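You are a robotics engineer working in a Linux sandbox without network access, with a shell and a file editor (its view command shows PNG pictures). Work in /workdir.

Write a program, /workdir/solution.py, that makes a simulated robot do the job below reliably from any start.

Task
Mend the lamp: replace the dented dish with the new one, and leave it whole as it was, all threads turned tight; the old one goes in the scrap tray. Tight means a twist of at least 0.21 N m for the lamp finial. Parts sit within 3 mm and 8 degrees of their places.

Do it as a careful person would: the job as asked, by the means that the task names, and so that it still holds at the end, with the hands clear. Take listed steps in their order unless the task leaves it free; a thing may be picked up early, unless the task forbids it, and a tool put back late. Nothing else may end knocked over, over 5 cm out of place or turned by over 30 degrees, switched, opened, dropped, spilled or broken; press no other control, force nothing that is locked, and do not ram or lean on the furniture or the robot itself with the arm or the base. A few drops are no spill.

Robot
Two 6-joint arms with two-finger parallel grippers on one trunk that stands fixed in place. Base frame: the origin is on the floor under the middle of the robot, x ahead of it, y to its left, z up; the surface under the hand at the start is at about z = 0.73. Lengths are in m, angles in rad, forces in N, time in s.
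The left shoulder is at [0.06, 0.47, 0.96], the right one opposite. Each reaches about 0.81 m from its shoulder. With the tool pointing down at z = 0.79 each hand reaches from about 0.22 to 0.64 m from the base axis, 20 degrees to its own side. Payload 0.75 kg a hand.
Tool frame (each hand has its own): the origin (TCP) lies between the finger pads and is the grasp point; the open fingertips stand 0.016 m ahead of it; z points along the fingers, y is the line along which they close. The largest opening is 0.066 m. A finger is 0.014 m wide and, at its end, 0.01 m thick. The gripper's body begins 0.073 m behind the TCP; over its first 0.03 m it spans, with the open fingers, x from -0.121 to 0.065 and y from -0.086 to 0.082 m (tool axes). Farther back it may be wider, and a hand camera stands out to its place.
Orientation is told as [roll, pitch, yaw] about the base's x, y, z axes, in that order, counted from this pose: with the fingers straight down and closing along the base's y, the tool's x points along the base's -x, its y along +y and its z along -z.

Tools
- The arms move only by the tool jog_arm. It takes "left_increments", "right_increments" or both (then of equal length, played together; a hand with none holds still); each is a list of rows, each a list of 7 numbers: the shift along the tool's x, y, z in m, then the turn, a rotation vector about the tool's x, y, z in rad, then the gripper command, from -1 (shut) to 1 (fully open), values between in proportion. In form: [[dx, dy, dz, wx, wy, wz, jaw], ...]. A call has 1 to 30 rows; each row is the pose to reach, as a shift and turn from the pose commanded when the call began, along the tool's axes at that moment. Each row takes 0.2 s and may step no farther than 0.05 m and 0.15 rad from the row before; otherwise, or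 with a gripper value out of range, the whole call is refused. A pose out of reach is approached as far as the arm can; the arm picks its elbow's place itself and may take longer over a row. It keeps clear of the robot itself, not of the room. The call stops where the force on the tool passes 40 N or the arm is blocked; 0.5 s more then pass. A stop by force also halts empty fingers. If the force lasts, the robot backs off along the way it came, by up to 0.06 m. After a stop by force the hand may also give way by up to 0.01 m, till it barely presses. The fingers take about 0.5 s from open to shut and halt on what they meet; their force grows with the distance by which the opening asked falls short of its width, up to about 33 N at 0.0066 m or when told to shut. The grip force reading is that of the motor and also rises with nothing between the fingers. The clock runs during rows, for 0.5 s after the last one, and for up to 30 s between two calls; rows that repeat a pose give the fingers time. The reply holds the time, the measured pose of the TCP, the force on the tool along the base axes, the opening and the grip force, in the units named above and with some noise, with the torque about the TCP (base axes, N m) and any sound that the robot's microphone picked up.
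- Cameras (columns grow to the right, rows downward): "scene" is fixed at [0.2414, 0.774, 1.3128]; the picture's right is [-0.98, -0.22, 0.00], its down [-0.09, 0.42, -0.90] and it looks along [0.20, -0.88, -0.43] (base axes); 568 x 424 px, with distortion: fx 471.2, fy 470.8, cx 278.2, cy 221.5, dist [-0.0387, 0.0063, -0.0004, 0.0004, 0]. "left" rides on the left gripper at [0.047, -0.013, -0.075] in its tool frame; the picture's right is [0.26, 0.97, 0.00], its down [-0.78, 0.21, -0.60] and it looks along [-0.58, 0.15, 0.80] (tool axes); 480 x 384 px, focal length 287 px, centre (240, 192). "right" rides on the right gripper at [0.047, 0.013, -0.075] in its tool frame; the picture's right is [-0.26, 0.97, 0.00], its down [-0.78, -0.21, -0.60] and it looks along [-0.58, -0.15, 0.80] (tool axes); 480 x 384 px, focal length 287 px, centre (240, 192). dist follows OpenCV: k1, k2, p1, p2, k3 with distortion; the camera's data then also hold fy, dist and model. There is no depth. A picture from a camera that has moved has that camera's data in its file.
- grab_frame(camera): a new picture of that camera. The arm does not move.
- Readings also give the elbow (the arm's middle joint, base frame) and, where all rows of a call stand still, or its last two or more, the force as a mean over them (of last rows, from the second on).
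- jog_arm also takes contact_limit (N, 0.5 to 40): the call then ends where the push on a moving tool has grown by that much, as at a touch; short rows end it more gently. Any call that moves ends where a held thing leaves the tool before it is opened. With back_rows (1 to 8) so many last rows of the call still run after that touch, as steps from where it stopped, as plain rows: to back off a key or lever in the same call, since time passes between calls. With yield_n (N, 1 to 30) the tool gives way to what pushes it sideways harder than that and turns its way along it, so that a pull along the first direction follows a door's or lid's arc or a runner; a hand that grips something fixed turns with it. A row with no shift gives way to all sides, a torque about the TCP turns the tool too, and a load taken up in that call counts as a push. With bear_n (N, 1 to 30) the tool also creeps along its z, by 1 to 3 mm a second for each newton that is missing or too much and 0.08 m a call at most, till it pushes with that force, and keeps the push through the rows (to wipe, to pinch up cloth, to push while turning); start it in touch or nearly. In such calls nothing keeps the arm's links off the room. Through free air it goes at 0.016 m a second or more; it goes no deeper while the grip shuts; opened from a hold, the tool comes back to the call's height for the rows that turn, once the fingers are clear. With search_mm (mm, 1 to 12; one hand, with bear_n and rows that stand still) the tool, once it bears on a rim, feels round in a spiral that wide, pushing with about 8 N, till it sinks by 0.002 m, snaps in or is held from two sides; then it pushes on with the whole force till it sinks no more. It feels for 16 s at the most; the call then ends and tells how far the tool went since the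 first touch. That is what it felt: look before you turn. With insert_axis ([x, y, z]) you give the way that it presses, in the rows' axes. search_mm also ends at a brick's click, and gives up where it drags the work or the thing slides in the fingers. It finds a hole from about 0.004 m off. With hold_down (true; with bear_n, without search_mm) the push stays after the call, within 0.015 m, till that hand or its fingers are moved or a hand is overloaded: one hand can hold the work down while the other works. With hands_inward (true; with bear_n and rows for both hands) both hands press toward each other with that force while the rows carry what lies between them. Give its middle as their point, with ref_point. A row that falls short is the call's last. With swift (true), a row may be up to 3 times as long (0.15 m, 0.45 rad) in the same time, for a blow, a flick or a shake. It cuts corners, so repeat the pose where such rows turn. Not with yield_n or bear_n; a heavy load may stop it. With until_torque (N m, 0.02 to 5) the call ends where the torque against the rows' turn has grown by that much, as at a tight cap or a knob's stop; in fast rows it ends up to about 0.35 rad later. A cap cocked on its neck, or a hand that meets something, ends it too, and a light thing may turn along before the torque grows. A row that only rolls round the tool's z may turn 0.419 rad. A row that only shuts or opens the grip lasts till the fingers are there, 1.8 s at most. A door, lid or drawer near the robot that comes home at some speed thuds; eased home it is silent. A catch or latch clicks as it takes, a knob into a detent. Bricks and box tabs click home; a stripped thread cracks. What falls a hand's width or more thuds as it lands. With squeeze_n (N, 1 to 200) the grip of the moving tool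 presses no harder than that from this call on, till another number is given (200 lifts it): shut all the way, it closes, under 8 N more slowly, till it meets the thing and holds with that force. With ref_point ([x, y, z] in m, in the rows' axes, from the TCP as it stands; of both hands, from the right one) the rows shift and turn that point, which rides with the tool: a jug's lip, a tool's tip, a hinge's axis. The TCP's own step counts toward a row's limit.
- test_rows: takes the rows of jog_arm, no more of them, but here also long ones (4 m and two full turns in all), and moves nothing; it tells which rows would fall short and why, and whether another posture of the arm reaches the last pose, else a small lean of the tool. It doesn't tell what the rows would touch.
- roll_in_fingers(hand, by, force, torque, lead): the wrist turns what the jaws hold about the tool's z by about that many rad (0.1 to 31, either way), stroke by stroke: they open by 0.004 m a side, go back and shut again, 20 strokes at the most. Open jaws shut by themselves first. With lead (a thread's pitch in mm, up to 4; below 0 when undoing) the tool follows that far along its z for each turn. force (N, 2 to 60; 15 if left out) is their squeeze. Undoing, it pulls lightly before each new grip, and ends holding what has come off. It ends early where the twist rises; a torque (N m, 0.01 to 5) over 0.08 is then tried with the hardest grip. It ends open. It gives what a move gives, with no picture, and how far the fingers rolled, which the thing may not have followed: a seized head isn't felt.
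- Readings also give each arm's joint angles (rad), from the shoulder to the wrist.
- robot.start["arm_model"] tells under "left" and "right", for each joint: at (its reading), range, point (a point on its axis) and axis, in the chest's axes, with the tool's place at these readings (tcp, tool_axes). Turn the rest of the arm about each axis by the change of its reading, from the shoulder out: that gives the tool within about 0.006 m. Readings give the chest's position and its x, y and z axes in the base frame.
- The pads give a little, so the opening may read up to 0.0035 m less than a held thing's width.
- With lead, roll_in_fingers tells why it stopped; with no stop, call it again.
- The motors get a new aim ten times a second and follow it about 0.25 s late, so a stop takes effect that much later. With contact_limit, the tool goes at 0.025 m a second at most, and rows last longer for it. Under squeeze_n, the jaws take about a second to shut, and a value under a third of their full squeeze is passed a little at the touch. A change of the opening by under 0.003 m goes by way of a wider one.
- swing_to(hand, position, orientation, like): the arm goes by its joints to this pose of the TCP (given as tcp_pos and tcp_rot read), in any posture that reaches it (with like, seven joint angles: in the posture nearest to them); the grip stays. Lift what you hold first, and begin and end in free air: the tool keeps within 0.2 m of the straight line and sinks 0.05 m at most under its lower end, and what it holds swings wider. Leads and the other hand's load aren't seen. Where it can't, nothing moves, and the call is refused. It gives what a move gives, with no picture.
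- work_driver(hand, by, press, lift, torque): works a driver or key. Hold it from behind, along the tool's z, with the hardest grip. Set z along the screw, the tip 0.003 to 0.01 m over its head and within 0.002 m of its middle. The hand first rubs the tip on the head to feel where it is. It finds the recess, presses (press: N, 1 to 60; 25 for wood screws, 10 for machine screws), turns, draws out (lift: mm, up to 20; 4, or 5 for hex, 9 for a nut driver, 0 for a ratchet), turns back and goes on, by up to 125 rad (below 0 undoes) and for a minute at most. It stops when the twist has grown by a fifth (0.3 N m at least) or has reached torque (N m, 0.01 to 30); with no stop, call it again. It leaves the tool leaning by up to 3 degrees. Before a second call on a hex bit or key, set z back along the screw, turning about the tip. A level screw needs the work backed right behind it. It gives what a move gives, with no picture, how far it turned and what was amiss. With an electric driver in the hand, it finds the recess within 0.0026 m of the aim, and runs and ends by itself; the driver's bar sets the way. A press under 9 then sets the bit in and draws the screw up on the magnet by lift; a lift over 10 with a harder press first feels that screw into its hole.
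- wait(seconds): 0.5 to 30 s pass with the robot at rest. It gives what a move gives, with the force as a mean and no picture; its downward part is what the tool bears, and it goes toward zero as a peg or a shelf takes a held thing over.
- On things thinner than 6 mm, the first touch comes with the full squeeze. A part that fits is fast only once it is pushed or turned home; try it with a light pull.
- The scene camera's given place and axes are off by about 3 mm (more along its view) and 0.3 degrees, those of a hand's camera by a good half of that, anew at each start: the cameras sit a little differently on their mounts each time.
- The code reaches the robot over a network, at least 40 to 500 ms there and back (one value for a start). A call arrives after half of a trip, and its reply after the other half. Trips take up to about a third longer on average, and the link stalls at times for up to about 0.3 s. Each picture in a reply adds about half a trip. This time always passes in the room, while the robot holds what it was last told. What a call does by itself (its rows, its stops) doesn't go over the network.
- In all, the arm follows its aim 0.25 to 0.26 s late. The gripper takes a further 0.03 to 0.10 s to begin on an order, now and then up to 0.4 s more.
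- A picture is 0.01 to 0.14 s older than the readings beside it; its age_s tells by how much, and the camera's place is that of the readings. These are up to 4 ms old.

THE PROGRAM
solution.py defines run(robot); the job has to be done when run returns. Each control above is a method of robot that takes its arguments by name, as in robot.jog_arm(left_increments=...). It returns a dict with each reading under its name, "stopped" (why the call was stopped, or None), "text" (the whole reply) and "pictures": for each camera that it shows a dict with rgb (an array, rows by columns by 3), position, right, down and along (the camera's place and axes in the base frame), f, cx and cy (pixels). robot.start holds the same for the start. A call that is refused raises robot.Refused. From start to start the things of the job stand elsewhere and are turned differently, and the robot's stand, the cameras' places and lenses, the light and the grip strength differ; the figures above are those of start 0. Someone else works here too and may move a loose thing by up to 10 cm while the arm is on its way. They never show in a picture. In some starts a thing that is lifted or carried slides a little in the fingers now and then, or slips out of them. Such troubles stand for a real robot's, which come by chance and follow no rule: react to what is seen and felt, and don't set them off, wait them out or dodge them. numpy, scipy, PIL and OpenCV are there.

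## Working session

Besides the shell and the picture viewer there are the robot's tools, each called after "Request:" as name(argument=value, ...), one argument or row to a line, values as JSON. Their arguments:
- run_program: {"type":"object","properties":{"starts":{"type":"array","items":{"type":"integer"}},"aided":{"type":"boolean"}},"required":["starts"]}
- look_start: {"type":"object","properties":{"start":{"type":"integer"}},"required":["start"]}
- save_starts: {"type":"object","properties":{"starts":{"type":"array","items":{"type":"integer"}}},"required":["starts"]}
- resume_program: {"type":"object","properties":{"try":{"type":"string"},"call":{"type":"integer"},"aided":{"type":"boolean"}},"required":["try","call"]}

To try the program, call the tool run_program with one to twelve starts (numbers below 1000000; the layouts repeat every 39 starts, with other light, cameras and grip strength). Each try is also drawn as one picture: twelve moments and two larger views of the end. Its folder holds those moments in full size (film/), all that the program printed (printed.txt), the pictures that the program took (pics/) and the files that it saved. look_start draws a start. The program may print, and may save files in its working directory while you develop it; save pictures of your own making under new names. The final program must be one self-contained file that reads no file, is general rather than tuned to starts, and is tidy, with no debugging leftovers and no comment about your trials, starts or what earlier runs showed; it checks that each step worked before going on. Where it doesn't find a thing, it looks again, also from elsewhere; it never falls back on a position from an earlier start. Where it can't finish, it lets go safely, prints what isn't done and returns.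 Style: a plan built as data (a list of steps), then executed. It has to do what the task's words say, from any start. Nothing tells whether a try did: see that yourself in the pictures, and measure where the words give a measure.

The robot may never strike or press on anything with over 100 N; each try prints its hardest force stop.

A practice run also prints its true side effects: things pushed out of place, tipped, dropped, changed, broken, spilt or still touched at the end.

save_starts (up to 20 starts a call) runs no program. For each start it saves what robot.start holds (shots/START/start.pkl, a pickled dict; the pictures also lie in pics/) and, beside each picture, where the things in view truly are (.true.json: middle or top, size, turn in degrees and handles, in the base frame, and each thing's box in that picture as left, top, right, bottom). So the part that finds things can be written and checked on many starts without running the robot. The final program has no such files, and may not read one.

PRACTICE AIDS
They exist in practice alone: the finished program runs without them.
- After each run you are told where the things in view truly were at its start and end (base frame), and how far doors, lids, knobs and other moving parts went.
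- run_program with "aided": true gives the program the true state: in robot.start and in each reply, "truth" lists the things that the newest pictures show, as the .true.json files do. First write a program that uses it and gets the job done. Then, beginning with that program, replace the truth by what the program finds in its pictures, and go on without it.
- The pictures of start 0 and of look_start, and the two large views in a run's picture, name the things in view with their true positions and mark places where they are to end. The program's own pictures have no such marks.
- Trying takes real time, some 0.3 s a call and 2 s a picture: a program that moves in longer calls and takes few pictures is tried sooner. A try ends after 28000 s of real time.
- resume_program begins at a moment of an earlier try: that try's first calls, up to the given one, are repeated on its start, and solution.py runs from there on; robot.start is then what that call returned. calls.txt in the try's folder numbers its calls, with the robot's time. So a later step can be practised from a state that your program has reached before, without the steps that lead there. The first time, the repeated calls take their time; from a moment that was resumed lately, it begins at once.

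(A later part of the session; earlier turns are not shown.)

```bash
cd /workdir; sed -n 520,980p dev/sol.py
```

```text
    def recall(self, thing):
        """The hand's error changes with the posture, so a return to a thing goes by what was seen there."""
        self.true_turn = self.turns.get(thing, self.true_turn)

    def heading_to(self, point):
        return bearing(point - self.shoulder)

    def solve(self, pose):
        """The joints for a pose, and how far the arm could still stretch there."""
        R = self.true_turn.T @ pose.R
        wrist = pose.p - self.hand * R[:, 2] - self.shoulder
        a, b, c = self.upper, self.fore, norm(wrist)
        bend = np.arccos(np.clip((c * c - a * a - b * b) / (2 * a * b), -1, 1))
        rise = np.arctan2(wrist[2], norm(wrist[:2])) + np.arctan2(b * np.sin(bend), a + b * np.cos(bend))
        M = euler('ZY', [bearing(wrist), np.pi / 2 - rise + bend]).T @ R
        hand = bearing(M[:, 2]), np.arccos(np.clip(M[2, 2], -1, 1)), bearing(M[2] * [-1, 1, 0])
        return np.array([bearing(wrist), rise, bend, *hand]), a + b - c

    def reaches(self, pose, spare=0.005):
        q, stretch = self.solve(pose)
        return stretch >= spare and (q > LOWEST).all() and (q < HIGHEST).all()

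    def links(self, q):
        """Elbow, wrist, TCP and hand axes (as read) for rows of joints."""
        heading, rise, bend = np.atleast_2d(q).T[:3]
        upper = euler('ZY', np.c_[heading, np.pi / 2 - rise])
        fore = euler('ZY', np.c_[heading, np.pi / 2 - rise + bend])
        R = fore @ euler('ZYZ', np.atleast_2d(q)[:, 3:])
        elbow = self.shoulder + self.upper * upper[..., 2]
        wrist = elbow + self.fore * fore[..., 2]
        return elbow, wrist, wrist + self.hand * R[..., 2], R

    def within_reach(self, pose):
        """The pose, with the fingers tipped outward as far as it takes to reach it."""
        sideways = rot(self.heading_to(pose.p) * UP)[:, 1]
        for tip in np.arange(0, 1.0, 0.03):
            tipped = pose.turned(rot(-tip * sideways), pose.p)
            if self.solve(tipped)[1] >= 0.008:
                break
        return tipped

    def boxes(self, width=None):
        """Boxes in the tool frame (lowest and highest corner) that hold the hand, from the fingertips back."""
        half = (width or self.read('width')) / 2
        return np.array([[[-0.009, -half - 0.012, 0.0], [0.009, half + 0.012, 0.016]],
                         [[-0.018, -half - 0.02, -0.03], [0.018, half + 0.02, 0.0]],
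                         [[-0.03, -half - 0.03, -0.073], [0.03, half + 0.03, -0.03]],
                         [[-0.121, -0.088, -0.14], [0.067, 0.088, -0.073]],
                         [[-0.05, -0.05, -0.24], [0.05, 0.05, -0.14]]])

    def body(self):
        """Points on this arm, for the other one to keep away from."""
        (elbow,), (wrist,), _, _ = self.links(self.q)
        corners = [np.where([k & 1, k & 2, k & 4], high, low) for low, high in self.boxes() for k in range(8)]
        return np.vstack([np.linspace(self.shoulder, elbow, 7), np.linspace(elbow, wrist, 7), self.tool(corners)])

    def gaps(self, q, obstacles, width=None):
        """For rows of joints, the least distance to the obstacles (rows of point and radius).
        Fingers that are set round a part, with this width, need less room than on the way."""
        elbow, wrist, tcp, R = self.links(q)
        R = self.true_turn @ R
        points, radius = obstacles[:, :3], obstacles[:, 3]
        local = (points - tcp[:, None]) @ R
        gaps = [norm(np.maximum(np.maximum(low - local, local - high), 0)) for low, high in self.boxes(width)]
        gaps[:2] = [np.minimum(gap + 0.01, 6 * gap) if width else gap - 0.004 for gap in gaps[:2]]
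        axis, offset = unit(wrist - elbow)[:, None], points - elbow[:, None]
        gaps.append(norm(offset - axis * np.clip((offset * axis).sum(2), 0, self.fore)[..., None]) - 0.04)
        if self.load:
            local = self.load_pose.inv(local)
            girth = max(norm(shape.cloud[:, :2]).max() for shape in SHAPES[self.load])
            half = PARTS[self.load].height / 2
            gaps.append(np.hypot(np.maximum(norm(local[..., :2]) - girth, 0),
                                 np.maximum(np.abs(local[..., 2] - half) - half, 0)))
        body = np.array([[x, y, -0.073] for x in (-0.121, 0.067) for y in (-0.088, 0.088)])
        lowest = (tcp[:, 2:] + R[:, 2] @ body.T).min(1)
        return np.minimum((np.min(gaps, 0) - radius).min(1), lowest - BOARD)

    def jog(self, rows, **options):
        rows = [[*map(float, row), self.jaw] for row in rows]
        self.note(self.robot.jog_arm(**{self.side + '_increments': rows}, **options))
        stopped = self.reply['stopped']
        if stopped and 'left the tool' in stopped and self.jaw == -1:
            raise Trouble(f'the {self.load or "part"} slipped out of the fingers')
        return stopped

    def aim_for(self, q):
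        """A joint trails its aim by its play. The shoulder's play and sag grow with the arm's lever."""
        lever = self.upper * np.cos(q[1]) + self.fore * np.cos(q[1] - q[2])
        play, sag = np.array([[2, 1.5 + 22 * lever, 5.5, 4, 4, 3], [0, 40 * lever, 0, 0, 0, 0]]) / 1000
        return q + self.ways * play + sag

    def follow(self, path, pace=1.0, relax=False, **options):
        """Goes through rows of joints, aiming beyond each by the joints' play. Returns why it stopped.
        With relax, the aim comes back to the middle of the play at the end, so that nothing creeps on."""
        fine = [self.q]
        for q in path:
            _, _, tcp, R = self.links(np.linspace(fine[-1], q, 9))
            shift = norm(np.diff(tcp, axis=0)).max() / 0.03
            turn = norm(rotvec(R[1:] @ R[:-1].transpose(0, 2, 1))).max() / 0.095
            fine += list(np.linspace(fine[-1], q, int(8 * max(shift, turn) / pace) + 2)[1:])
        for first in range(1, len(fine), 26):
            last = self.q
            aims = [self.aim_for(last)]
            for q in fine[first:first + 26]:
                self.ways = np.where(np.abs(q - last) > 0.0008, np.sign(q - last), self.ways)
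                aims.append(self.aim_for(q))
                last = q
            if relax and last is fine[-1]:
                self.ways = np.zeros(6)
                aims += [aims[-1]] * 2 + [self.aim_for(last)] * 2
            _, _, tcp, R = self.links(aims)
            stopped = self.jog(np.c_[(tcp[1:] - tcp[0]) @ R[0], rotvec(R[0].T @ R[1:])], **options)
            if stopped and not options:
                raise Trouble(f'the {self.side} arm was stopped: {stopped}')
            if stopped:
                return stopped
        return None

    def move(self, goal, pace=0.6, relax=True):
        """Moves the TCP on a straight line."""
        start = self.tool
        count = int(norm(goal.p - start.p) / (0.025 * pace)) + 1
        path = [self.solve(self.within_reach(start.toward(goal, (k + 1) / count)))[0] for k in range(count)]
        if np.abs(np.diff([self.q, *path], axis=0)).max() > 2:
            raise Trouble(f'the {self.side} wrist cannot turn that way')
        self.follow(path, pace, relax)

    def settle(self, goal, within=(0.001, 0.001, 0.0015)):
        """Moves there, and again until the hand has arrived within these limits along its axes.
        If it meets something below, it stays just above that."""
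        for attempt in range(8):
            if self.read('wrist_force')[2] > TOUCH:
                goal += max(self.tool.p[2] + 0.002 - goal.p[2], 0) * UP
            miss = goal.inv @ self.tool
            if norm(miss.p / within) < 1 + 0.1 * attempt and norm(rotvec(miss.R)) < 0.015:
                break
            self.move(goal)

    def travel(self, goal, obstacles):
        """Goes to a pose by the shortest way that keeps clear of the obstacles."""
        ends, ample = (self.q, self.solve(goal)[0]), 0.033 if self.load else 0.05
        if not self.reaches(goal, 0.002):
            raise Trouble(f'the {self.side} hand cannot reach {goal.p.round(3)}')

        def raised(pose, height, pull):
            inward = -rot(self.heading_to(pose.p) * UP)[:, 0]
            via = self.within_reach(pose + max(height - pose.p[2], 0) * UP + pull * inward)
            return np.clip(self.solve(via)[0], LOWEST, HIGHEST)

        def cost(route):
            legs = list(zip(route, route[1:]))
            path = np.vstack([np.linspace(a, b, int(np.abs(b - a)[:5].max() / 0.03 + abs(b - a)[5] / 0.15) + 2)
                              for a, b in legs])
            gaps = self.gaps(path, obstacles)
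            _, _, tcp, _ = self.links(path)
            steps = norm(np.diff(tcp, axis=0)) + 0.03 * np.abs(np.diff(path[:, 5]))
            blocked = gaps.min() < min(0.012, gaps[0] - 0.003, gaps[-1] - 0.003)
            return 100 * blocked + steps @ (1 + (np.maximum(ample - gaps[1:], 0) / 0.01) ** 2), gaps.min()

        least, gap = cost(ends)
        route = ends
        if gap < 0.8 * ample:
            for height in (0.0, max(self.tool.p[2], goal.p[2]) + 0.01, 0.9, 0.97, 1.04, 1.1):
                for pull in (0.0, 0.08, 0.18):
                    one, two = raised(self.tool, height, pull), raised(goal, height, pull)
                    for vias in ([one], [two], [one, two]):
                        price = cost([ends[0], *vias, ends[1]])[0]
                        if price < least:
                            least, route = price, [ends[0], *vias, ends[1]]
        if least >= 100:
            raise Trouble(f'the {self.side} hand has no free way to {goal.p.round(3)}')
        self.follow(route[1:], relax=True)

    def strain(self, poses, obstacles, spare=0.005, width=None):
        """For each pose, how cramped and contorted the arm is there; infinite where it will not do."""
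        solved = [self.solve(pose) for pose in poses]
        q, stretch = (np.array(column) for column in zip(*solved))
        possible = (stretch > spare) & (q > LOWEST).all(1) & (q < HIGHEST).all(1)
        gaps = np.zeros(len(q))
        if possible.any():
            gaps[possible] = self.gaps(q[possible], obstacles, width)
        twist, pitch, roll = np.abs(q[:, 3:].T)
        costs = 60 * np.maximum(0.045 - gaps, 0) + 15 * np.maximum(0.03 - stretch, 0)
        costs += 0.3 * twist + 2 * np.maximum(0.55 - pitch, 0) + 0.1 * roll + 2 * (roll > 2.7)
        return np.where(gaps > 0.002, costs + (gaps < 0.012) * LAST_RESORT * (16 - gaps / MM), np.inf)

    def roll(self, by, step=0.38, **options):
        """Turns the hand about its own z. Returns why it stopped."""
        count = int(abs(by) / step) + 1
        self.ways[5] = np.sign(by)
        return self.jog([[0, 0, 0, 0, 0, by * (k + 1) / count] for k in range(count)], **options)

    def nudge(self, by, axis, **options):
        """A small turn about the z of a pose in the tool frame. It makes no allowance for play,
        which would drag a held thing."""
        step = axis @ upright([0, 0, 0], by) @ axis.inv
        self.jog([np.r_[step.p, rotvec(step.R)]], **options)

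    def tug(self, shift):
        """Shifts the aim by a few millimetres. The joints are soft, so this pulls gently on a held thing."""
        self.jog([np.r_[shift @ self.as_read.R, 0, 0, 0]])

    def open(self, width=OPEN):
        """Opens the fingers, after taking off any downward push that would make the hand sink."""
        push = self.read('wrist_force')[2] - 4
        if push > 0 and self.jaw == -1:
            self.tug(min(push, 15) * MM * UP)
            self.ways = np.zeros(6)
        self.jaw = 2 * width / OPEN - 1
        self.jog([np.zeros(6)])

    def shut(self, force):
        self.jaw = -1.0
        self.jog([np.zeros(6)], squeeze_n=force)

    def holds(self, grip):
        return abs(self.read('width') - grip.width) < 0.004

    def pressing(self, force):
        """The options for a move in which the hand bears straight down with this force."""
        return dict(bear_n=force, insert_axis=(-self.as_read.R[2]).tolist())

    def press_down(self, force, depth, **options):
        """Lowers the hand by about this depth, or until it bears on something."""
        self.jog(np.zeros((int(depth / 0.004) + 1, 6)), **self.pressing(force), **options)

    def twist(self):
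        """The torque with which the hand turns about its own z."""
        return -self.read('wrist_torque') @ self.tool.z

    def picture(self, covered=True):
        shot = self.robot.grab_frame(camera=self.side)['pictures'][self.side]
        self.as_read = camera_pose(shot) @ self.given_mount.inv
        picture = Picture(shot, self.tool, self.mount)
        if covered:
            self.cover_hand(picture)
        return picture

    def cover_hand(self, picture):
        picture.cover_fingers(self.read('width'))
        if self.load:
            picture.cover_thing(model_of(self.load), self.tool @ self.load_pose)

# ---------------------------------------------------------------- what is where

CELL = 0.005
GRID = np.stack(np.meshgrid(np.arange(0.1, 0.85, CELL), np.arange(-0.7, 0.6, CELL), [0.0], indexing='ij'), -1)[:, :, 0]
# Hand poses for an overview (x, y to the arm's own side, z, outward lean), and for waiting.
OVERVIEWS = [(0.25, 0.17, 1.17, -0.12), (0.35, 0.17, 1.17, 0.12), (0.3, 0.34, 1.15, 0.0), (0.43, 0.14, 1.1, 0.2)]
REST = (0.27, 0.42, 1.12, 0.0)
# Radius and height of the patch that a standing thing makes on the red board.
PATCH = {'lamp': (0.057, 0.005), 'tray': (0.08, 0.02), 'new dish': (0.052, 0.022), 'dented dish': (0.052, 0.022),
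         'short stem': (0.018, 0.02), 'collar': (0.021, 0.015), 'finial': (0.017, 0.02)}
# What a fit needs in a search of the whole board: score, on_red, all_round and merit.
CONVINCING = {'lamp': (0.45, 0.0, 0.0, 30), 'tray': (0.62, 0.45, 0.0, 25), 'new dish': (0.45, 0.2, 0.0, 25),
              'dented dish': (0.4, 0.0, 0.0, 25),
              **dict.fromkeys(['short stem', 'collar', 'finial'], (0.5, -1, 0.42, 22))}
SHADES = {'new dish': (0.85, np.inf), 'dented dish': (0.0, 1.1)}      # the one is bright, the other tarnished
SURE, FAIR = 0.45, 0.36     # the score of a fit near a known place that ends the search, and the least that will do
# Scopes of such a fit: how far the thing may have shifted, how far the hand's aim may be off,
# and whether the thing may have turned.
SAME, NEAR, WIDE = (0.003, 0.012, False), (0.012, 0.035, False), (0.02, 0.035, True)
HEADINGS = np.arange(30) * TURN / 30
THREAD = 6 * TURN     # of the finial, from tight to free
SLOPE = 0.4           # the tilt of a part that stands in a dish


def hand_pose(p, heading, lean):
    """Fingers down, leaning toward the heading, and closing across it."""
    return Pose(p, euler('ZY', [heading, np.pi - lean]))


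def cheapest(choices, costs, what, limit=LAST_RESORT):
    if np.min(costs, initial=np.inf) >= limit:
        raise Trouble(f'there is no way to {what}')
    return choices[int(np.argmin(costs))]


def disc(radius):
    size = 2 * round(radius / CELL) + 1
    return cv2.getStructuringElement(cv2.MORPH_ELLIPSE, (size, size)).astype(np.float32)


def ring_sum(image, inner, outer):
    return cv2.filter2D(image, -1, disc(outer)) - (inner > 0) * cv2.filter2D(image, -1, disc(inner))


class Bench:
    """The two arms, and what their cameras have shown."""

    def __init__(self, robot):
        self.left, self.right = self.arms = Arm(robot, 'left'), Arm(robot, 'right')
        self.stack = ['foot', 'long stem', 'dented dish', 'short stem', 'collar', 'finial']
        self.at = {}                                  # the lamp, the tray and the loose parts
        self.board = np.zeros(GRID.shape[:2], np.uint8)
        self.taken = np.zeros_like(self.board)        # where something unknown lies on the board
        self.astray = set()                           # parts that have had a fall, and may lie any way
        self.yaws = {}                                # how each part was turned on the lamp
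        self.undone = 0.0                             # how far the finial is unscrewed

    def other(self, arm):
        return self.right if arm is self.left else self.left

    def model(self, name):
        if name != 'lamp':
            return model_of(name)
        return tuple((shape, self.level(part)) for part in self.stack for shape in SHAPES[part])

    def built_up_to(self, part):
        """What is known, but with just those parts on the lamp that go under this one."""
        supposed = copy(self)
        supposed.stack = [name for name in PARTS if PARTS[name].seat < PARTS[part].seat and name != 'dented dish']
        return supposed

    def level(self, part):
        return PARTS[part].seat + (part == 'finial') * np.clip(self.undone, 0, THREAD) / TURN * PITCH

    def seat(self, part):
        return self.at['lamp'] + self.level(part) * UP

    def home(self, part):
        """The thing that a part belongs to just now, and the part's own pose."""
        return ('lamp', self.seat(part)) if part in self.stack else (part, self.at[part])

    def solids(self, ignore=None):
        """Rows of point and radius on all that stands on the board, the card behind it and the robot's deck."""
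        across = np.arange(-0.6, 0.6, 0.04)
        clouds = [[[0.165, y, z] for y in across for z in (0.77, 0.82)]]
        clouds += [pose(cloud_of(self.model(name))) for name, pose in self.at.items() if name != ignore]
        if self.board.any():
            far_edge = GRID[self.board > 0][:, 0].max()
            clouds.append([[far_edge + 0.01 + 0.5 * z, y, BOARD + z] for y in across for z in np.arange(0, 0.3, 0.04)])
        return np.pad(np.vstack(clouds), ((0, 0), (0, 1)))

    def travel(self, arm, goal):
        other = np.pad(self.other(arm).body(), ((0, 0), (0, 1)), constant_values=0.045)
        arm.travel(goal, np.r_[self.solids(), other])

    def fit(self, picture, name, guess, shift, aim, any_way=False):
        """Fits a thing near the guess; with any_way, however it may be turned."""
        if any_way and name in self.astray:
            rough = self.fit_astray(picture, name, guess, lowest(name, guess), shift, aim)
            return best_of([rough, self.fit_astray(picture, name, rough.pose, lowest(name, guess), 0.003, 0.012)])
        if fallen(guess):
            return self.fit_fallen(picture, name, [guess], shift, aim)
        return self.fit_standing(picture, name, guess, shift, aim, any_way)

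    def fit_astray(self, picture, part, guess, ground, shift, aim):
        place = np.r_[middle(part, guess)[:2], ground]
        stands = self.fit_standing(picture, part, upright(place), shift, aim, True)
        tilts = PARTS[part].tilts + [SLOPE] * bool(ground > BOARD + 0.05)
        lies = best_of(self.fit_fallen(picture, part, fallen_poses(part, place, tilt), shift, aim) for tilt in tilts)
        return lies if fallen(lies.pose) and lies.merit > 1.05 * stands.merit else stands

    def fit_fallen(self, picture, part, guesses, shift, aim):
        half = Pose(PARTS[part].height / 2 * UP)
        priors = [guess @ half for guess in guesses]
        lean = 0.22 if 'dish' in part else 0.12      # a dish's wide rim may rest on something
        spread = uncertainty(priors[0], picture.tool.p, shift, lean, 0.15, aim)
        fit = picture.search([(shape, -half.p[2]) for shape in SHAPES[part]], priors, spread, keep=8)
        return fit._replace(pose=fit.pose @ half.inv)

    def fit_standing(self, picture, name, guess, shift, aim, any_yaw):
        model = self.model(name)
        kinds = [type(shape) for shape, _ in model]
        period = SPOUTS if Bowl in kinds else TURN / 4 if Tray in kinds else 0.0
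        yaws = np.arange(6) * period / 6 if any_yaw and period else [0.0]
        spread = uncertainty(guess, picture.tool.p, shift, spin=0.08 if period else 0.002, aim=aim)
        priors = [upright(guess.p, guess.yaw + yaw) for yaw in yaws]
        fits = [picture.search(model, priors, spread, 4000 if len(priors) == 1 else 1500)]
        if fits[0].score > 0.3 and any(shape in SHAPES['dented dish'][1:] for shape, _ in model):
            for k in range(1, 5):
                pose = fits[0].pose @ upright([0, 0, 0], k * SPOUTS)
                fits.append(picture.refine(model, pose, upright(guess.p, pose.yaw), spread, ((4, 3, 2), (2, 2))))
        return best_of(fits)

    def level_hand(self, arm, picture, fit):
        """A thing stands level, so what lean it seems to have is the hand's. Returns its true pose."""
        level = turn_onto(fit.pose.z, UP * np.sign(fit.pose.z[2]))
        arm.true_turn = level @ arm.true_turn
        picture.tool, picture.camera = (pose.turned(level, picture.tool.p) for pose in (picture.tool, picture.camera))
        return fit.pose.turned(level, picture.tool.p)

    def accept(self, arm, picture, name, fit):
        level = on_end(fit.pose) if name == 'collar' else not fallen(fit.pose)
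        self.at[name] = self.level_hand(arm, picture, fit) if level else fit.pose
        arm.turns[name] = arm.true_turn

    def look(self, arm, name, picture=None, scopes=(NEAR, WIDE), all_round=0.0):
        """Looks for a thing at its known place, in ever wider scopes, and notes exactly where it is."""
        picture, fits = picture or arm.picture(), []
        for shift, aim, any_way in scopes:
            fits.append(self.fit(picture, name, self.at[name], [shift, shift, min(shift, 0.006)], aim, any_way))
            if fits[-1].score > SURE and fits[-1].count >= 40:
                break
        else:
            fits = [fit for fit in fits if fit.score > FAIR and fit.merit > 40]
        fits = [fit for fit in fits if fit.all_round >= all_round]
        if fits:
            self.accept(arm, picture, name, best_of(fits))
        return bool(fits)

    def look_again(self, arm, name, picture=None):
        return self.look(arm, name, picture, (SAME, NEAR, WIDE))

    def top_view(self, picture, height):
        """The picture laid on a level plane: where it shows red, and where it shows anything."""
        uv = picture.project(GRID + height * UP)
        return sample(picture.red, uv), picture.shows(uv).astype(np.float32)

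    def board_view(self, picture):
        """Where the picture shows the bare board, and where it shows something that is not a known thing."""
        for name, pose in self.at.items():
            picture.cover_thing(self.model(name), pose)
        red, seen = self.top_view(picture, BOARD)
        return [cv2.morphologyEx(np.uint8(kind * seen), cv2.MORPH_OPEN, np.uint8(disc(size)))
                for kind, size in ((red > 0.6, 0.01), (red < 0.25, 0.005))]

    def patches(self, picture, name):
        """How much each cell looks like the place of a large thing: not red, but with red all round."""
        radius, height = PATCH[name]
        red, seen = self.top_view(picture, BOARD + height)

        def share(image, inner, outer):
            return ring_sum(image * seen, inner, outer) / (ring_sum(seen, inner, outer) + 0.1 * disc(outer).sum())

        likely = share(1 - red, 0, 0.85 * radius) * share(red, 1.15 * radius, 1.15 * radius + 0.02)
        for other, pose in self.at.items():
            if other not in (name, 'tray') and name != 'tray':
                likely[norm((GRID - pose.p)[..., :2]) < PATCH[other][0]] = 0
        return likely

    def specks(self, picture, part):
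        """How much each cell looks like the place of a small part: unlike all round it, and no darker.
        Other things are left out, unless the part would show in them."""
        for name, pose in self.at.items():
            if name not in (part, 'tray') and not (part == 'collar' and 'dish' in name):
                picture.cover_thing(self.model(name), pose)
        uv = picture.project(GRID + (BOARD + PATCH[part][1]) * UP)
        colour, seen = sample(picture.colour, uv), picture.shows(uv).astype(np.float32)

        def mean(image, inner, outer):
            return ring_sum(image * seen[..., None], inner, outer) / (ring_sum(seen, inner, outer) + 0.001)[..., None]

        inside, around = mean(colour, 0, 0.01), mean(colour, 0.025, 0.04)
        mottle = np.sqrt(np.maximum(mean(colour ** 2, 0.025, 0.04) - around ** 2, 0).sum(2))
        likely = 0.2 * norm(inside - around) / (mottle + 0.4) * (inside[..., 1] > around[..., 1] - 0.2)
        likely *= ring_sum(seen, 0, 0.01) / disc(0.01).sum() * (ring_sum(seen, 0.025, 0.04) > 0.2 * disc(0.04).sum())
        return likely * cv2.dilate(self.board, np.uint8(disc(0.06)))

    def spot(self, picture, name):
        """Searches a whole picture for a thing on the board. Returns its fit, or None."""
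        radius = PATCH[name][0]
        likely = self.patches(picture, name) if radius > 0.03 else self.specks(picture, name)
        fits = []
        for _ in range(3):
            place = GRID.reshape(-1, 3)[likely.argmax()]
            if likely.max() < 0.2:
                break
            likely[norm(GRID - place) < max(radius, 0.035)] = 0
```

```bash
cd /workdir; sed -n 980,1440p dev/sol.py
```

```text
            likely[norm(GRID - place) < max(radius, 0.035)] = 0
            fit = self.fit(picture, name, upright(place + BOARD * UP), [0.008, 0.008, 0.006], 0.035, any_way=True)
            if all(np.greater((fit.score, fit.on_red, fit.all_round, fit.merit), CONVINCING[name])):
                fits.append(fit)
        if name in SHADES:
            (darkest, lightest), bowl = SHADES[name], SHAPES[name][1].cloud * [0.7, 0.7, 0.6]
            fits = [fit for fit in fits if darkest < picture.shade(fit.pose(bowl)) < lightest]
        return best_of(fits) if fits else None

    def view_onto(self, arm, place, radius, name):
        """A pose from which the hand's camera sees this far round a place, to look for a thing there."""
        aim = arm.mount((0.18 + 0.9 * radius) * unit(np.array([0, -0.28, 1])))
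        hands = [hand_pose([0, 0, 0], heading, lean) for lean in (0.0, 0.2, 0.4, 0.7) for heading in HEADINGS]
        poses = [hand + (place - hand(aim)) for hand in hands]
        costs = arm.strain(poses, self.solids()) + 3 * (1 + np.array([hand.z[2] for hand in hands]))
        others = self.solids(name)[:, :3]
        for k in np.flatnonzero(np.isfinite(costs)):
            sight_line = np.linspace(place, poses[k](arm.mount.p), 10)[2:]
            costs[k] += 100 * max(0.04 - norm(sight_line[:, None] - others).min(), 0)
        return cheapest(poses, costs, f'look at the {name}')

    def overlook(self, arm, name):
        """A pose from which the hand's camera has the whole of a thing in view."""
        cloud = self.at[name](cloud_of(self.model(name)))
        place = (cloud.min(0) + cloud.max(0)) / 2
        return self.view_onto(arm, place, norm(cloud - place).max(), name)

    def go_to(self, arm, view):
        x, y, z, lean = view
        goal = arm.within_reach(hand_pose([x, np.sign(arm.shoulder[1]) * y, z], 0.0, lean))
        if norm(goal.p - arm.tool.p) > 0.02:
            self.travel(arm, goal)

    def call(self, arm):
        """Makes room for this arm."""
        self.go_to(self.other(arm), REST)
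        return arm

    def nearest(self, place, rather=None):
        """The arm nearer to a place. In doubt it is the given one, or else the right one, which has more room."""
        return min(self.arms, key=lambda arm: norm(place - arm.shoulder) - 0.025 * (arm is self.right)
                   - 0.05 * (arm is rather))

    def sight(self, arm, name):
        """Searches a new picture for a thing, and notes where it is."""
        picture = arm.picture()
        fit = self.spot(picture, name)
        if fit:
            self.accept(arm, picture, name, fit)
        return bool(fit)

    def inspect(self, arm, part):
        """Takes a close look at a part that may lie any way. If it is not there, its place is unknown."""
        try:
            self.travel(self.call(arm), self.overlook(arm, part))
            if self.look(arm, part, scopes=[WIDE], all_round=CONVINCING[part][2]):
                return True
        except Trouble as trouble:
            print(f'Could not inspect the {part}: {trouble}')
        del self.at[part]
        return False

    def lookouts(self, arm, name):
        """Yields a hand at one viewpoint after another: where it is, high up, and close over each piece of
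        the board, from the thing's last place outward."""
        last, cells = self.at.get(name, self.at['lamp']).p, GRID[self.board > 0] + BOARD * UP
        yield arm
        for seeker, view in product((arm, self.other(arm)), OVERVIEWS):
            self.go_to(self.call(seeker), view)
            yield seeker
        shares = product([0.08, 0.42, 0.76], np.linspace(0.08, 0.92, 6), [0])
        for place in sorted(cells.min(0) + list(shares) * np.ptp(cells, axis=0), key=lambda p: norm(p - last)):
            seeker = self.call(self.nearest(place))
            try:
                self.travel(seeker, self.view_onto(seeker, place, 0.09, name))
            except Trouble:
                continue
            yield seeker

    def find(self, arm, name):
        """Searches for a thing that is not where it was."""
        for seeker in self.lookouts(arm, name):
            if self.sight(seeker, name):
                if name not in self.astray or self.inspect(self.nearest(self.at[name].p), name):
                    self.call(arm)
                    return
        if name in PARTS:
            self.at.pop(name, None)
        raise Trouble(f'the {name} is nowhere to be seen')

    def calibrate(self, arm, picture):
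        """Finds the camera's true place on the hand from the fingers in its picture."""
        fit = picture.search([(Fingers(), 0.0)], [picture.tool], np.eye(6) * 0.002 ** 2)
        if fit.score > SURE:
            arm.mount = fit.pose.inv @ picture.camera
            picture.camera = picture.tool @ arm.mount

    def survey(self):
        """Finds the lamp, the new dish, the tray and the free parts of the board."""
        merits = {'lamp': 0, 'tray': 0, 'new dish': 0}
        for arm in self.arms:
            arm.move(arm.tool + max(1.1 - arm.tool.p[2], 0.005) * UP)
        for arm in sorted(self.arms, key=lambda arm: abs(arm.tool.p[1])):
            if abs(arm.tool.p[1]) < 0.17:
                self.go_to(arm, OVERVIEWS[0])
        pictures = []
        for view in OVERVIEWS:
            if len(pictures) >= 4 and all(merits.values()):
                break
            for arm in self.arms:
                self.go_to(arm, view)
                picture = arm.picture(covered=False)
                pictures.append(picture)
                self.calibrate(arm, picture)
                picture.cover_fingers(OPEN)
                for name in merits:
                    fit = self.spot(picture, name)
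                    if fit and fit.merit > merits[name]:
                        merits[name] = fit.merit
                        self.accept(arm, picture, name, fit)
                    elif fit:
                        self.level_hand(arm, picture, fit)
        if not all(merits.values()):
            raise Trouble('not found: ' + ', '.join(name for name in merits if not merits[name]))
        bare, other = np.max([self.board_view(picture) for picture in pictures], axis=0)
        _, patches, sizes, _ = cv2.connectedComponentsWithStats(bare)
        bare *= sizes[patches, cv2.CC_STAT_AREA] * CELL ** 2 > 0.01
        cv2.fillConvexPoly(self.board, cv2.convexHull(cv2.findNonZero(bare)), 1)
        self.taken = other * (1 - bare)
# ---------------------------------------------------------------- taking and placing a part

LEANS = np.arange(0, 0.95, 0.1)
LOW_LEANS = (-0.52, 0.85)           # how far the hand can lean back and forward just over the board
RIGHTS_ITSELF = 0.55                # a part let go with up to this tilt rocks upright
LIGHT, CARRY, FIRM = 10, 20, 60     # squeeze, N
EMPTY = 0.01                        # fingers that have shut this far hold nothing
# How far a part may be from where it was gripped (shift and turn, in tool axes), if it is held fast or has slid.
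HELD, SLID = [0.0015, 0.0007, 0.0015, 0.015, 0.02, 0.02], [0.005, 0.0007, 0.005, 0.015, 0.18, 0.06]


def by_ends(base, hand):
    """Whether the fingers close along the axis of a part that is at base."""
    return abs(base.z @ hand.R[:, 1]) > 0.7


def grip_of(part, base, hand):
    kind = PARTS[part]
    if by_ends(base, hand):
        return Grip(kind.height / 2, 0.009, kind.height, min(kind.height + 0.018, OPEN))
    return kind.fallen_grip if fallen(base) else kind.grip


def grip_pose(part, base, heading, lean):
    """The hand's pose when it holds a part that is at base, with the fingertips clear of what it lies on."""
    hand, slant = hand_pose([0, 0, 0], heading, lean), abs(np.sin(lean))
    level, ahead, _, _ = grip_of(part, base, hand)
    hand += base((level + 0.005 * slant * (not fallen(base))) * UP)
    if fallen(base):
        room = hand.p[2] - lowest(part, base) - 0.0015 - 0.007 * slant
        ahead = max(ahead, 0.016 - room / np.cos(lean))
    return hand + -ahead * hand.z


def beyond_leans(lean):
    return lean - np.clip(lean, *LOW_LEANS)


class Handler(Bench):
    """An end of a part's way is given as (thing that it lies on or in, the part's pose there)."""

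    def headroom(self, part, thing):
        """How far a part has to rise to be clear of its place."""
        return ROD_TIP + 0.008 - self.level(part) if thing == 'lamp' else 0.03

    def stand_off(self, arm, part, thing, grip):
        """The pose behind a grip from which the hand looks, and to which it draws back."""
        height = PARTS[part].height
        top = max(height, ROD_TIP - self.level(part)) if thing == 'lamp' else height + 0.04 * (thing == 'tray')
        return arm.within_reach(grip + (PARTS[part].grip.level + PARTS[part].grip.ahead - top - 0.045) * grip.z)

    def grip_costs(self, arm, part, end, lean, headings=HEADINGS):
        thing, base = end
        solids, grips = self.solids(thing), [grip_pose(part, base, heading, lean) for heading in headings]
        opening = grip_of(part, base, grips[0]).opening
        costs = sum(arm.strain([grip + rise * UP for grip in grips], solids, 0.015, opening)
                    for rise in (0, self.headroom(part, thing)))
        for k in np.flatnonzero(np.isfinite(costs)):
            costs[k] += 0.3 * arm.strain([self.stand_off(arm, part, thing, grips[k])], solids)[0]
        return costs

    def way_costs(self, arm, part, ends, leans):
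        """A part keeps its lean in the fingers, so the arm and lean have to suit all ends of its way."""
        return [2 * lean + sum(self.grip_costs(arm, part, end, lean).min() for end in ends) for lean in leans]

    def best_way(self, part, ends, arms, leans=LEANS):
        costs = np.ravel([self.way_costs(arm, part, ends, leans) for arm in arms])
        return cheapest([(arm, lean) for arm in arms for lean in leans], costs, f'carry the {part}')

    def through_arm(self, part, end, arms, leans):
        """The arm that can take a part all the way from its place to this end, if there is one."""
        try:
            return None if part in self.missing() else self.best_way(part, [self.home(part), end], arms, leans)[0]
        except Trouble:
            return None

    def carrier(self, part, end, arms, leans):
        """The arm that takes the part to this end. If none can, the part is first put within reach."""
        arm = self.through_arm(part, end, arms, leans)
        if not arm:
            arm = self.best_way(part, [end], arms, leans)[0]
            giver = self.call(self.best_way(part, [self.home(part)], self.arms)[0])
            self.take(giver, part)
            self.park(giver, arm, lambda bases: min(self.way_costs(arm, part, [(part, bases[0]), end], leans)))
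        return self.call(arm)

    def visit(self, arm, thing, viewpoint):
        """Goes to look at a thing, until it is where the viewpoint was chosen for."""
        arm.recall(thing)
        for _ in range(5):
            before = self.at[thing].p
            self.travel(arm, viewpoint())
            if not self.look(arm, thing):
                self.find(arm, thing)
            elif norm(self.at[thing].p - before) < 0.012:
                return
        raise Trouble(f'the {thing} could not be made out')

    def look_over(self, arm, thing):
        self.visit(self.call(arm), thing, lambda: self.overlook(arm, thing))

    def centre(self, arm, part, heading, lean):
        """With the open fingers round a part, looks once more and sets them exactly."""
        thing, before = self.home(part)
        if not self.look_again(arm, thing) or norm(self.home(part)[1].p - before.p) > 0.012:
            raise Trouble(f'the {part} is not between the fingers')
        arm.settle(grip_pose(part, self.home(part)[1], heading, lean),
                   (0.0005, 0.001, 0.002) if thing == 'lamp' and part == 'finial' else (0.001, 0.001, 0.0015))

    def reach_for(self, arm, part, choose):
        """Brings the open fingers round a part; choose() gives the heading and lean for its present place."""
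        thing, way = self.home(part)[0], []

        def viewpoint():
            way[:] = choose()
            return self.stand_off(arm, part, thing, grip_pose(part, self.home(part)[1], *way))

        self.visit(arm, thing, viewpoint)
        base = self.home(part)[1]
        if grip_of(part, base, arm.tool).opening < OPEN:
            arm.open(grip_of(part, base, arm.tool).opening)
        arm.move(grip_pose(part, base, *way))
        self.centre(arm, part, *way)

    def grasp(self, arm, part, squeeze):
        base = self.home(part)[1]
        arm.shut(squeeze)
        return arm.read('width') > EMPTY if fallen(base) else arm.holds(PARTS[part].grip)

    def pull_up(self, arm, rise):
        """Raises the hand. Tells whether it rose, which it does not while its load is fast to something."""
        height = arm.tool.p[2]
        arm.move(arm.tool + rise * UP, pace=0.3)
        return arm.tool.p[2] > height + 0.008

    def lift(self, arm, part):
        """Raises the gripped part clear of its place, and makes sure that it came along."""
        thing, base = self.home(part)
        held, across = arm.tool.inv @ base, np.array([1, 0, 1])
        spot = held(grip_of(part, base, arm.tool).level * UP)
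        squared = unit(held.z * (1 - across if by_ends(base, arm.tool) else across))
        arm.load, arm.load_pose = part, held.turned(turn_onto(held.z, squared), spot) + spot * (across - 1)
        if thing == 'lamp':
            self.yaws.setdefault(self.stack.pop(), base.yaw)
        else:
            del self.at[part]
        if not self.pull_up(arm, self.headroom(part, thing) + 0.012):
            arm.load = None
            raise Trouble(f'the {part} does not come free')
        self.check_hold(arm)

    def pick(self, arm, part, choose):
        self.reach_for(arm, part, choose)
        if not self.grasp(arm, part, CARRY):
            raise Trouble(f'the fingers did not shut on the {part}')
        self.lift(arm, part)

    def take(self, arm, part, ends=(), leans=LEANS, turn=None):
        """Picks a part up with a lean that suits these ends too; a dish at this turn from a spout."""
        def choose():
            if fallen(self.home(part)[1]):
                raise Trouble(f'the {part} does not stand upright')
            lean = self.best_way(part, [self.home(part), *ends], [arm], leans)[1]
            headings = HEADINGS if turn is None else self.at[part].yaw + turn + SPOUTS * np.arange(5)
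            costs = self.grip_costs(arm, part, self.home(part), lean, headings)
            return cheapest(headings, costs, f'take the {part}'), lean

        self.pick(arm, part, choose)

    def check_hold(self, arm):
        """Finds how the part sits in the fingers. Returns the picture, with the hand and the part covered."""
        part = arm.load
        if arm.read('width') < EMPTY:
            raise Trouble(f'the {part} slipped out of the fingers')
        picture = arm.picture(covered=False)
        if 'dish' in part:
            picture.cover_fingers(arm.read('width'))
        axes = np.kron(np.eye(2), arm.tool.R)
        same, slid = (picture.search(model_of(part), [arm.tool @ arm.load_pose], axes @ np.diag(spread) ** 2 @ axes.T)
                      for spread in (HELD, SLID))
        fit = slid if slid.score > same.score + 0.06 else same
        if fit.score > 0.3:
            arm.load_pose = arm.tool.inv @ fit.pose
        elif part not in self.astray:
            raise Trouble(f'the {part} cannot be made out in the fingers')
        arm.cover_hand(picture)
        return picture

    def holding(self, arm, base):
        """The hand's pose that has the held part at base."""
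        return base @ arm.load_pose.inv

    def bases_at(self, arm, place):
        """The poses, one for each yaw, in which the held part can be let go at a place: as near to upright as
        the hand can lean, or else lying."""
        held = arm.load_pose
        lean = np.arctan2(-held.z[0], -held.z[2])
        tilt = beyond_leans(lean)
        if abs(tilt) > RIGHTS_ITSELF:
            tilt = np.sign(lean) * PARTS[arm.load].tilts[0]
            tilt += beyond_leans(lean - tilt)
        base = resting(arm.load, FINGERS_DOWN @ held.R if by_ends(held, Pose()) else rot(tilt * held.R[1]))
        return [upright(place, yaw) @ base for yaw in HEADINGS[::2]]

    def put_costs(self, arm, bases, ignore=None):
        solids = self.solids(ignore)
        return sum(arm.strain([self.holding(arm, base + rise * UP) for base in bases], solids) for rise in (0, 0.08))

    def height_over(self, arm, base):
        return lowest(arm.load, arm.tool @ arm.load_pose) - lowest(arm.load, base)

    def let_go(self, arm, thing):
        """Opens the fingers and draws them back from the part."""
        part, arm.load = arm.load, None
        arm.open(PARTS[part].grip.opening)
        arm.move(self.stand_off(arm, part, thing, arm.tool))
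        if PARTS[part].grip.opening < OPEN:
            arm.open()

    def lower(self, arm, base):
        """Lowers the held part until it rests, which has to be at about the height of base."""
        for _ in range(2):
            arm.press_down(3, max(self.height_over(arm, base), 0) + 0.014)
            if self.height_over(arm, base) < 0.004:
                break
        if abs(self.height_over(arm, base)) > (0.03 if arm.load in self.astray else 0.01):
            raise Trouble(f'the {arm.load} ends {self.height_over(arm, base):.3f} m above its place')

    def set_down(self, arm, base):
        """Puts the held part on what is below it, at about base."""
        part = arm.load
        arm.settle(self.holding(arm, base + 0.014 * UP), 0.003)
        self.lower(arm, base)
        self.at[part] = Pose(arm.tool(arm.load_pose.p), base.R)
        self.let_go(arm, part)
        if not (self.inspect(arm, part) if part in self.astray else self.look_again(arm, part)):
            self.at.pop(part, None)
            raise Trouble(f'the {part} is not where it was put')

    def room(self, part):
        """For each cell of the board, how much of it would stay free round the part."""
        return cv2.distanceTransform(self.board * (1 - self.taken), cv2.DIST_L2, 5) * CELL - PATCH[part][0]

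    def free_places(self, part, arms):
        """Places on the board for a part, within reach of these arms, the best first."""
        def short_of(space, least, ample):
            return np.where(space < least, np.inf, 25 * np.maximum(ample - space, 0))

        costs = short_of(self.room(part), 0.015, 0.05) + 2 * norm((GRID - self.at['lamp'].p)[..., :2])
        for name, pose in self.at.items():
            away = np.linalg.norm((GRID - pose.p)[..., :2], 6 if name == 'tray' else 2, -1)
            ample = 0.06 if name == 'tray' else 0.1 if name == 'lamp' else 0.08
            costs += short_of(away - PATCH[name][0] - PATCH[part][0], 0.025, ample)
        if 'dish' not in part:
            for _, hand_over in islice(self.free_places('new dish', self.arms), 1):
                costs += 30 * np.maximum(0.15 - norm((GRID - hand_over)[..., :2]), 0)
        for arm in arms:
            costs += short_of(0.68 - norm((GRID - arm.shoulder)[..., :2]), 0, 0.12)
        while np.isfinite(costs.min()):
            cost, place = costs.min(), GRID.reshape(-1, 3)[costs.argmin()]
            costs[norm(GRID - place) < 0.025] = np.inf
            yield cost, place + self.at['lamp'].p[2] * UP

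    def park(self, arm, taker=None, onward=lambda bases: 0):
        """Puts the held part on a free place of the board. onward tells what the poses there cost its next taker."""
        part = arm.load
        for _ in range(5):
            choices, costs = [], []
            for cost, place in self.free_places(part, {arm, taker or arm}):
                if cost > min(costs, default=np.inf):
                    break
                bases = self.bases_at(arm, place)
                choices += [(place, base) for base in bases]
                costs += list(cost + self.put_costs(arm, bases) + onward(bases))
            place, base = cheapest(choices, costs, f'put the {part} down', np.inf)
            self.travel(arm, self.holding(arm, base + 0.08 * UP))
            bare, other = self.board_view(self.check_hold(arm))
            away = norm((GRID - place)[..., :2])
            self.taken = np.where(away < 0.12, np.maximum(self.taken, other) * (1 - bare), self.taken)
            if self.room(part).flat[away.argmin()] >= 0.015:
                return self.set_down(arm, base)
        raise Trouble(f'there is no room for the {part}')

    def turnovers(self, arm, part, base, leans=np.linspace(*LOW_LEANS, 9), skews=(0.0, -0.3, 0.3)):
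        """The headings and leans for taking a part that lies any way, and their costs. These count the tilt with
        which it would be put down again: little enough to right itself, or else no more than lying."""
        if on_end(base):
            along, skew = HEADINGS, 0.0
        else:
            along, skew = bearing(base.z) + np.tile([0, np.pi], len(skews)), np.repeat(skews, 2)
        tilts = np.arctan2(norm(base.z[:2]) * np.cos(along - bearing(base.z)), base.z[2])
        ways, costs = [], []
        for lean in leans:
            left = np.abs(beyond_leans(wrap(tilts + lean)))
            price = np.where(left < RIGHTS_ITSELF, 30 * (left - 0.35).clip(0), 40 + 30 * (left - 1.75).clip(0))
            ways += [(heading, lean) for heading in along + skew]
            costs += list(price + 10 * abs(skew) + self.grip_costs(arm, part, (part, base), lean, along + skew))
        return ways, costs

    def any_grips(self, arm, part):
        """The same for a loose part where it is now; one that lies may also be taken by its ends."""
        base = self.at[part]
        ways, costs = self.turnovers(arm, part, base)
        if abs(base.z[2]) < 0.6:
            skew = np.repeat([0.0, -0.3, 0.3], 2)
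            headings = bearing(base.z) + np.tile([-TURN / 4, TURN / 4], 3) + skew
            for lean in np.linspace(*LOW_LEANS, 9):
                ways += [(heading, lean) for heading in headings]
                costs += list(50 + 10 * abs(skew) + self.grip_costs(arm, part, (part, base), lean, headings))
        return ways, costs

    def retake_cost(self, part, base, leans=LEANS):
        """What it will cost to take a part for the lamp, if it is stood up where it is."""
        end = part, upright(np.r_[middle(part, base)[:2], lowest(part, base)])
        return np.min([self.built_up_to(part).way_costs(arm, part, [end], leans) for arm in self.arms])

    def shift(self, part):
        """Moves a loose part to a free place. A fallen one is taken with the hand leaning one way, and put down
        with the hand leaning the other way. If it is upside down or has to be taken by its ends, it ends lying."""
        def onward(bases):
            if bases[0].z[2] > np.cos(RIGHTS_ITSELF + 0.01):
                return self.retake_cost(part, bases[0], LEANS[::3])
            return np.min([[min(self.turnovers(taker, part, base, LOW_LEANS, [0.0])[1]) - 5 for base in bases]
                           for taker in self.arms], 0)

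        arm = self.call(cheapest(self.arms, self.shift_costs(part), f'get at the {part}', np.inf))
        self.pick(arm, part, lambda: cheapest(*self.any_grips(arm, part), f'get at the {part}', np.inf))
        self.park(arm, onward=onward)

    def shift_costs(self, part):
        return [min(self.any_grips(arm, part)[1]) for arm in self.arms]
```

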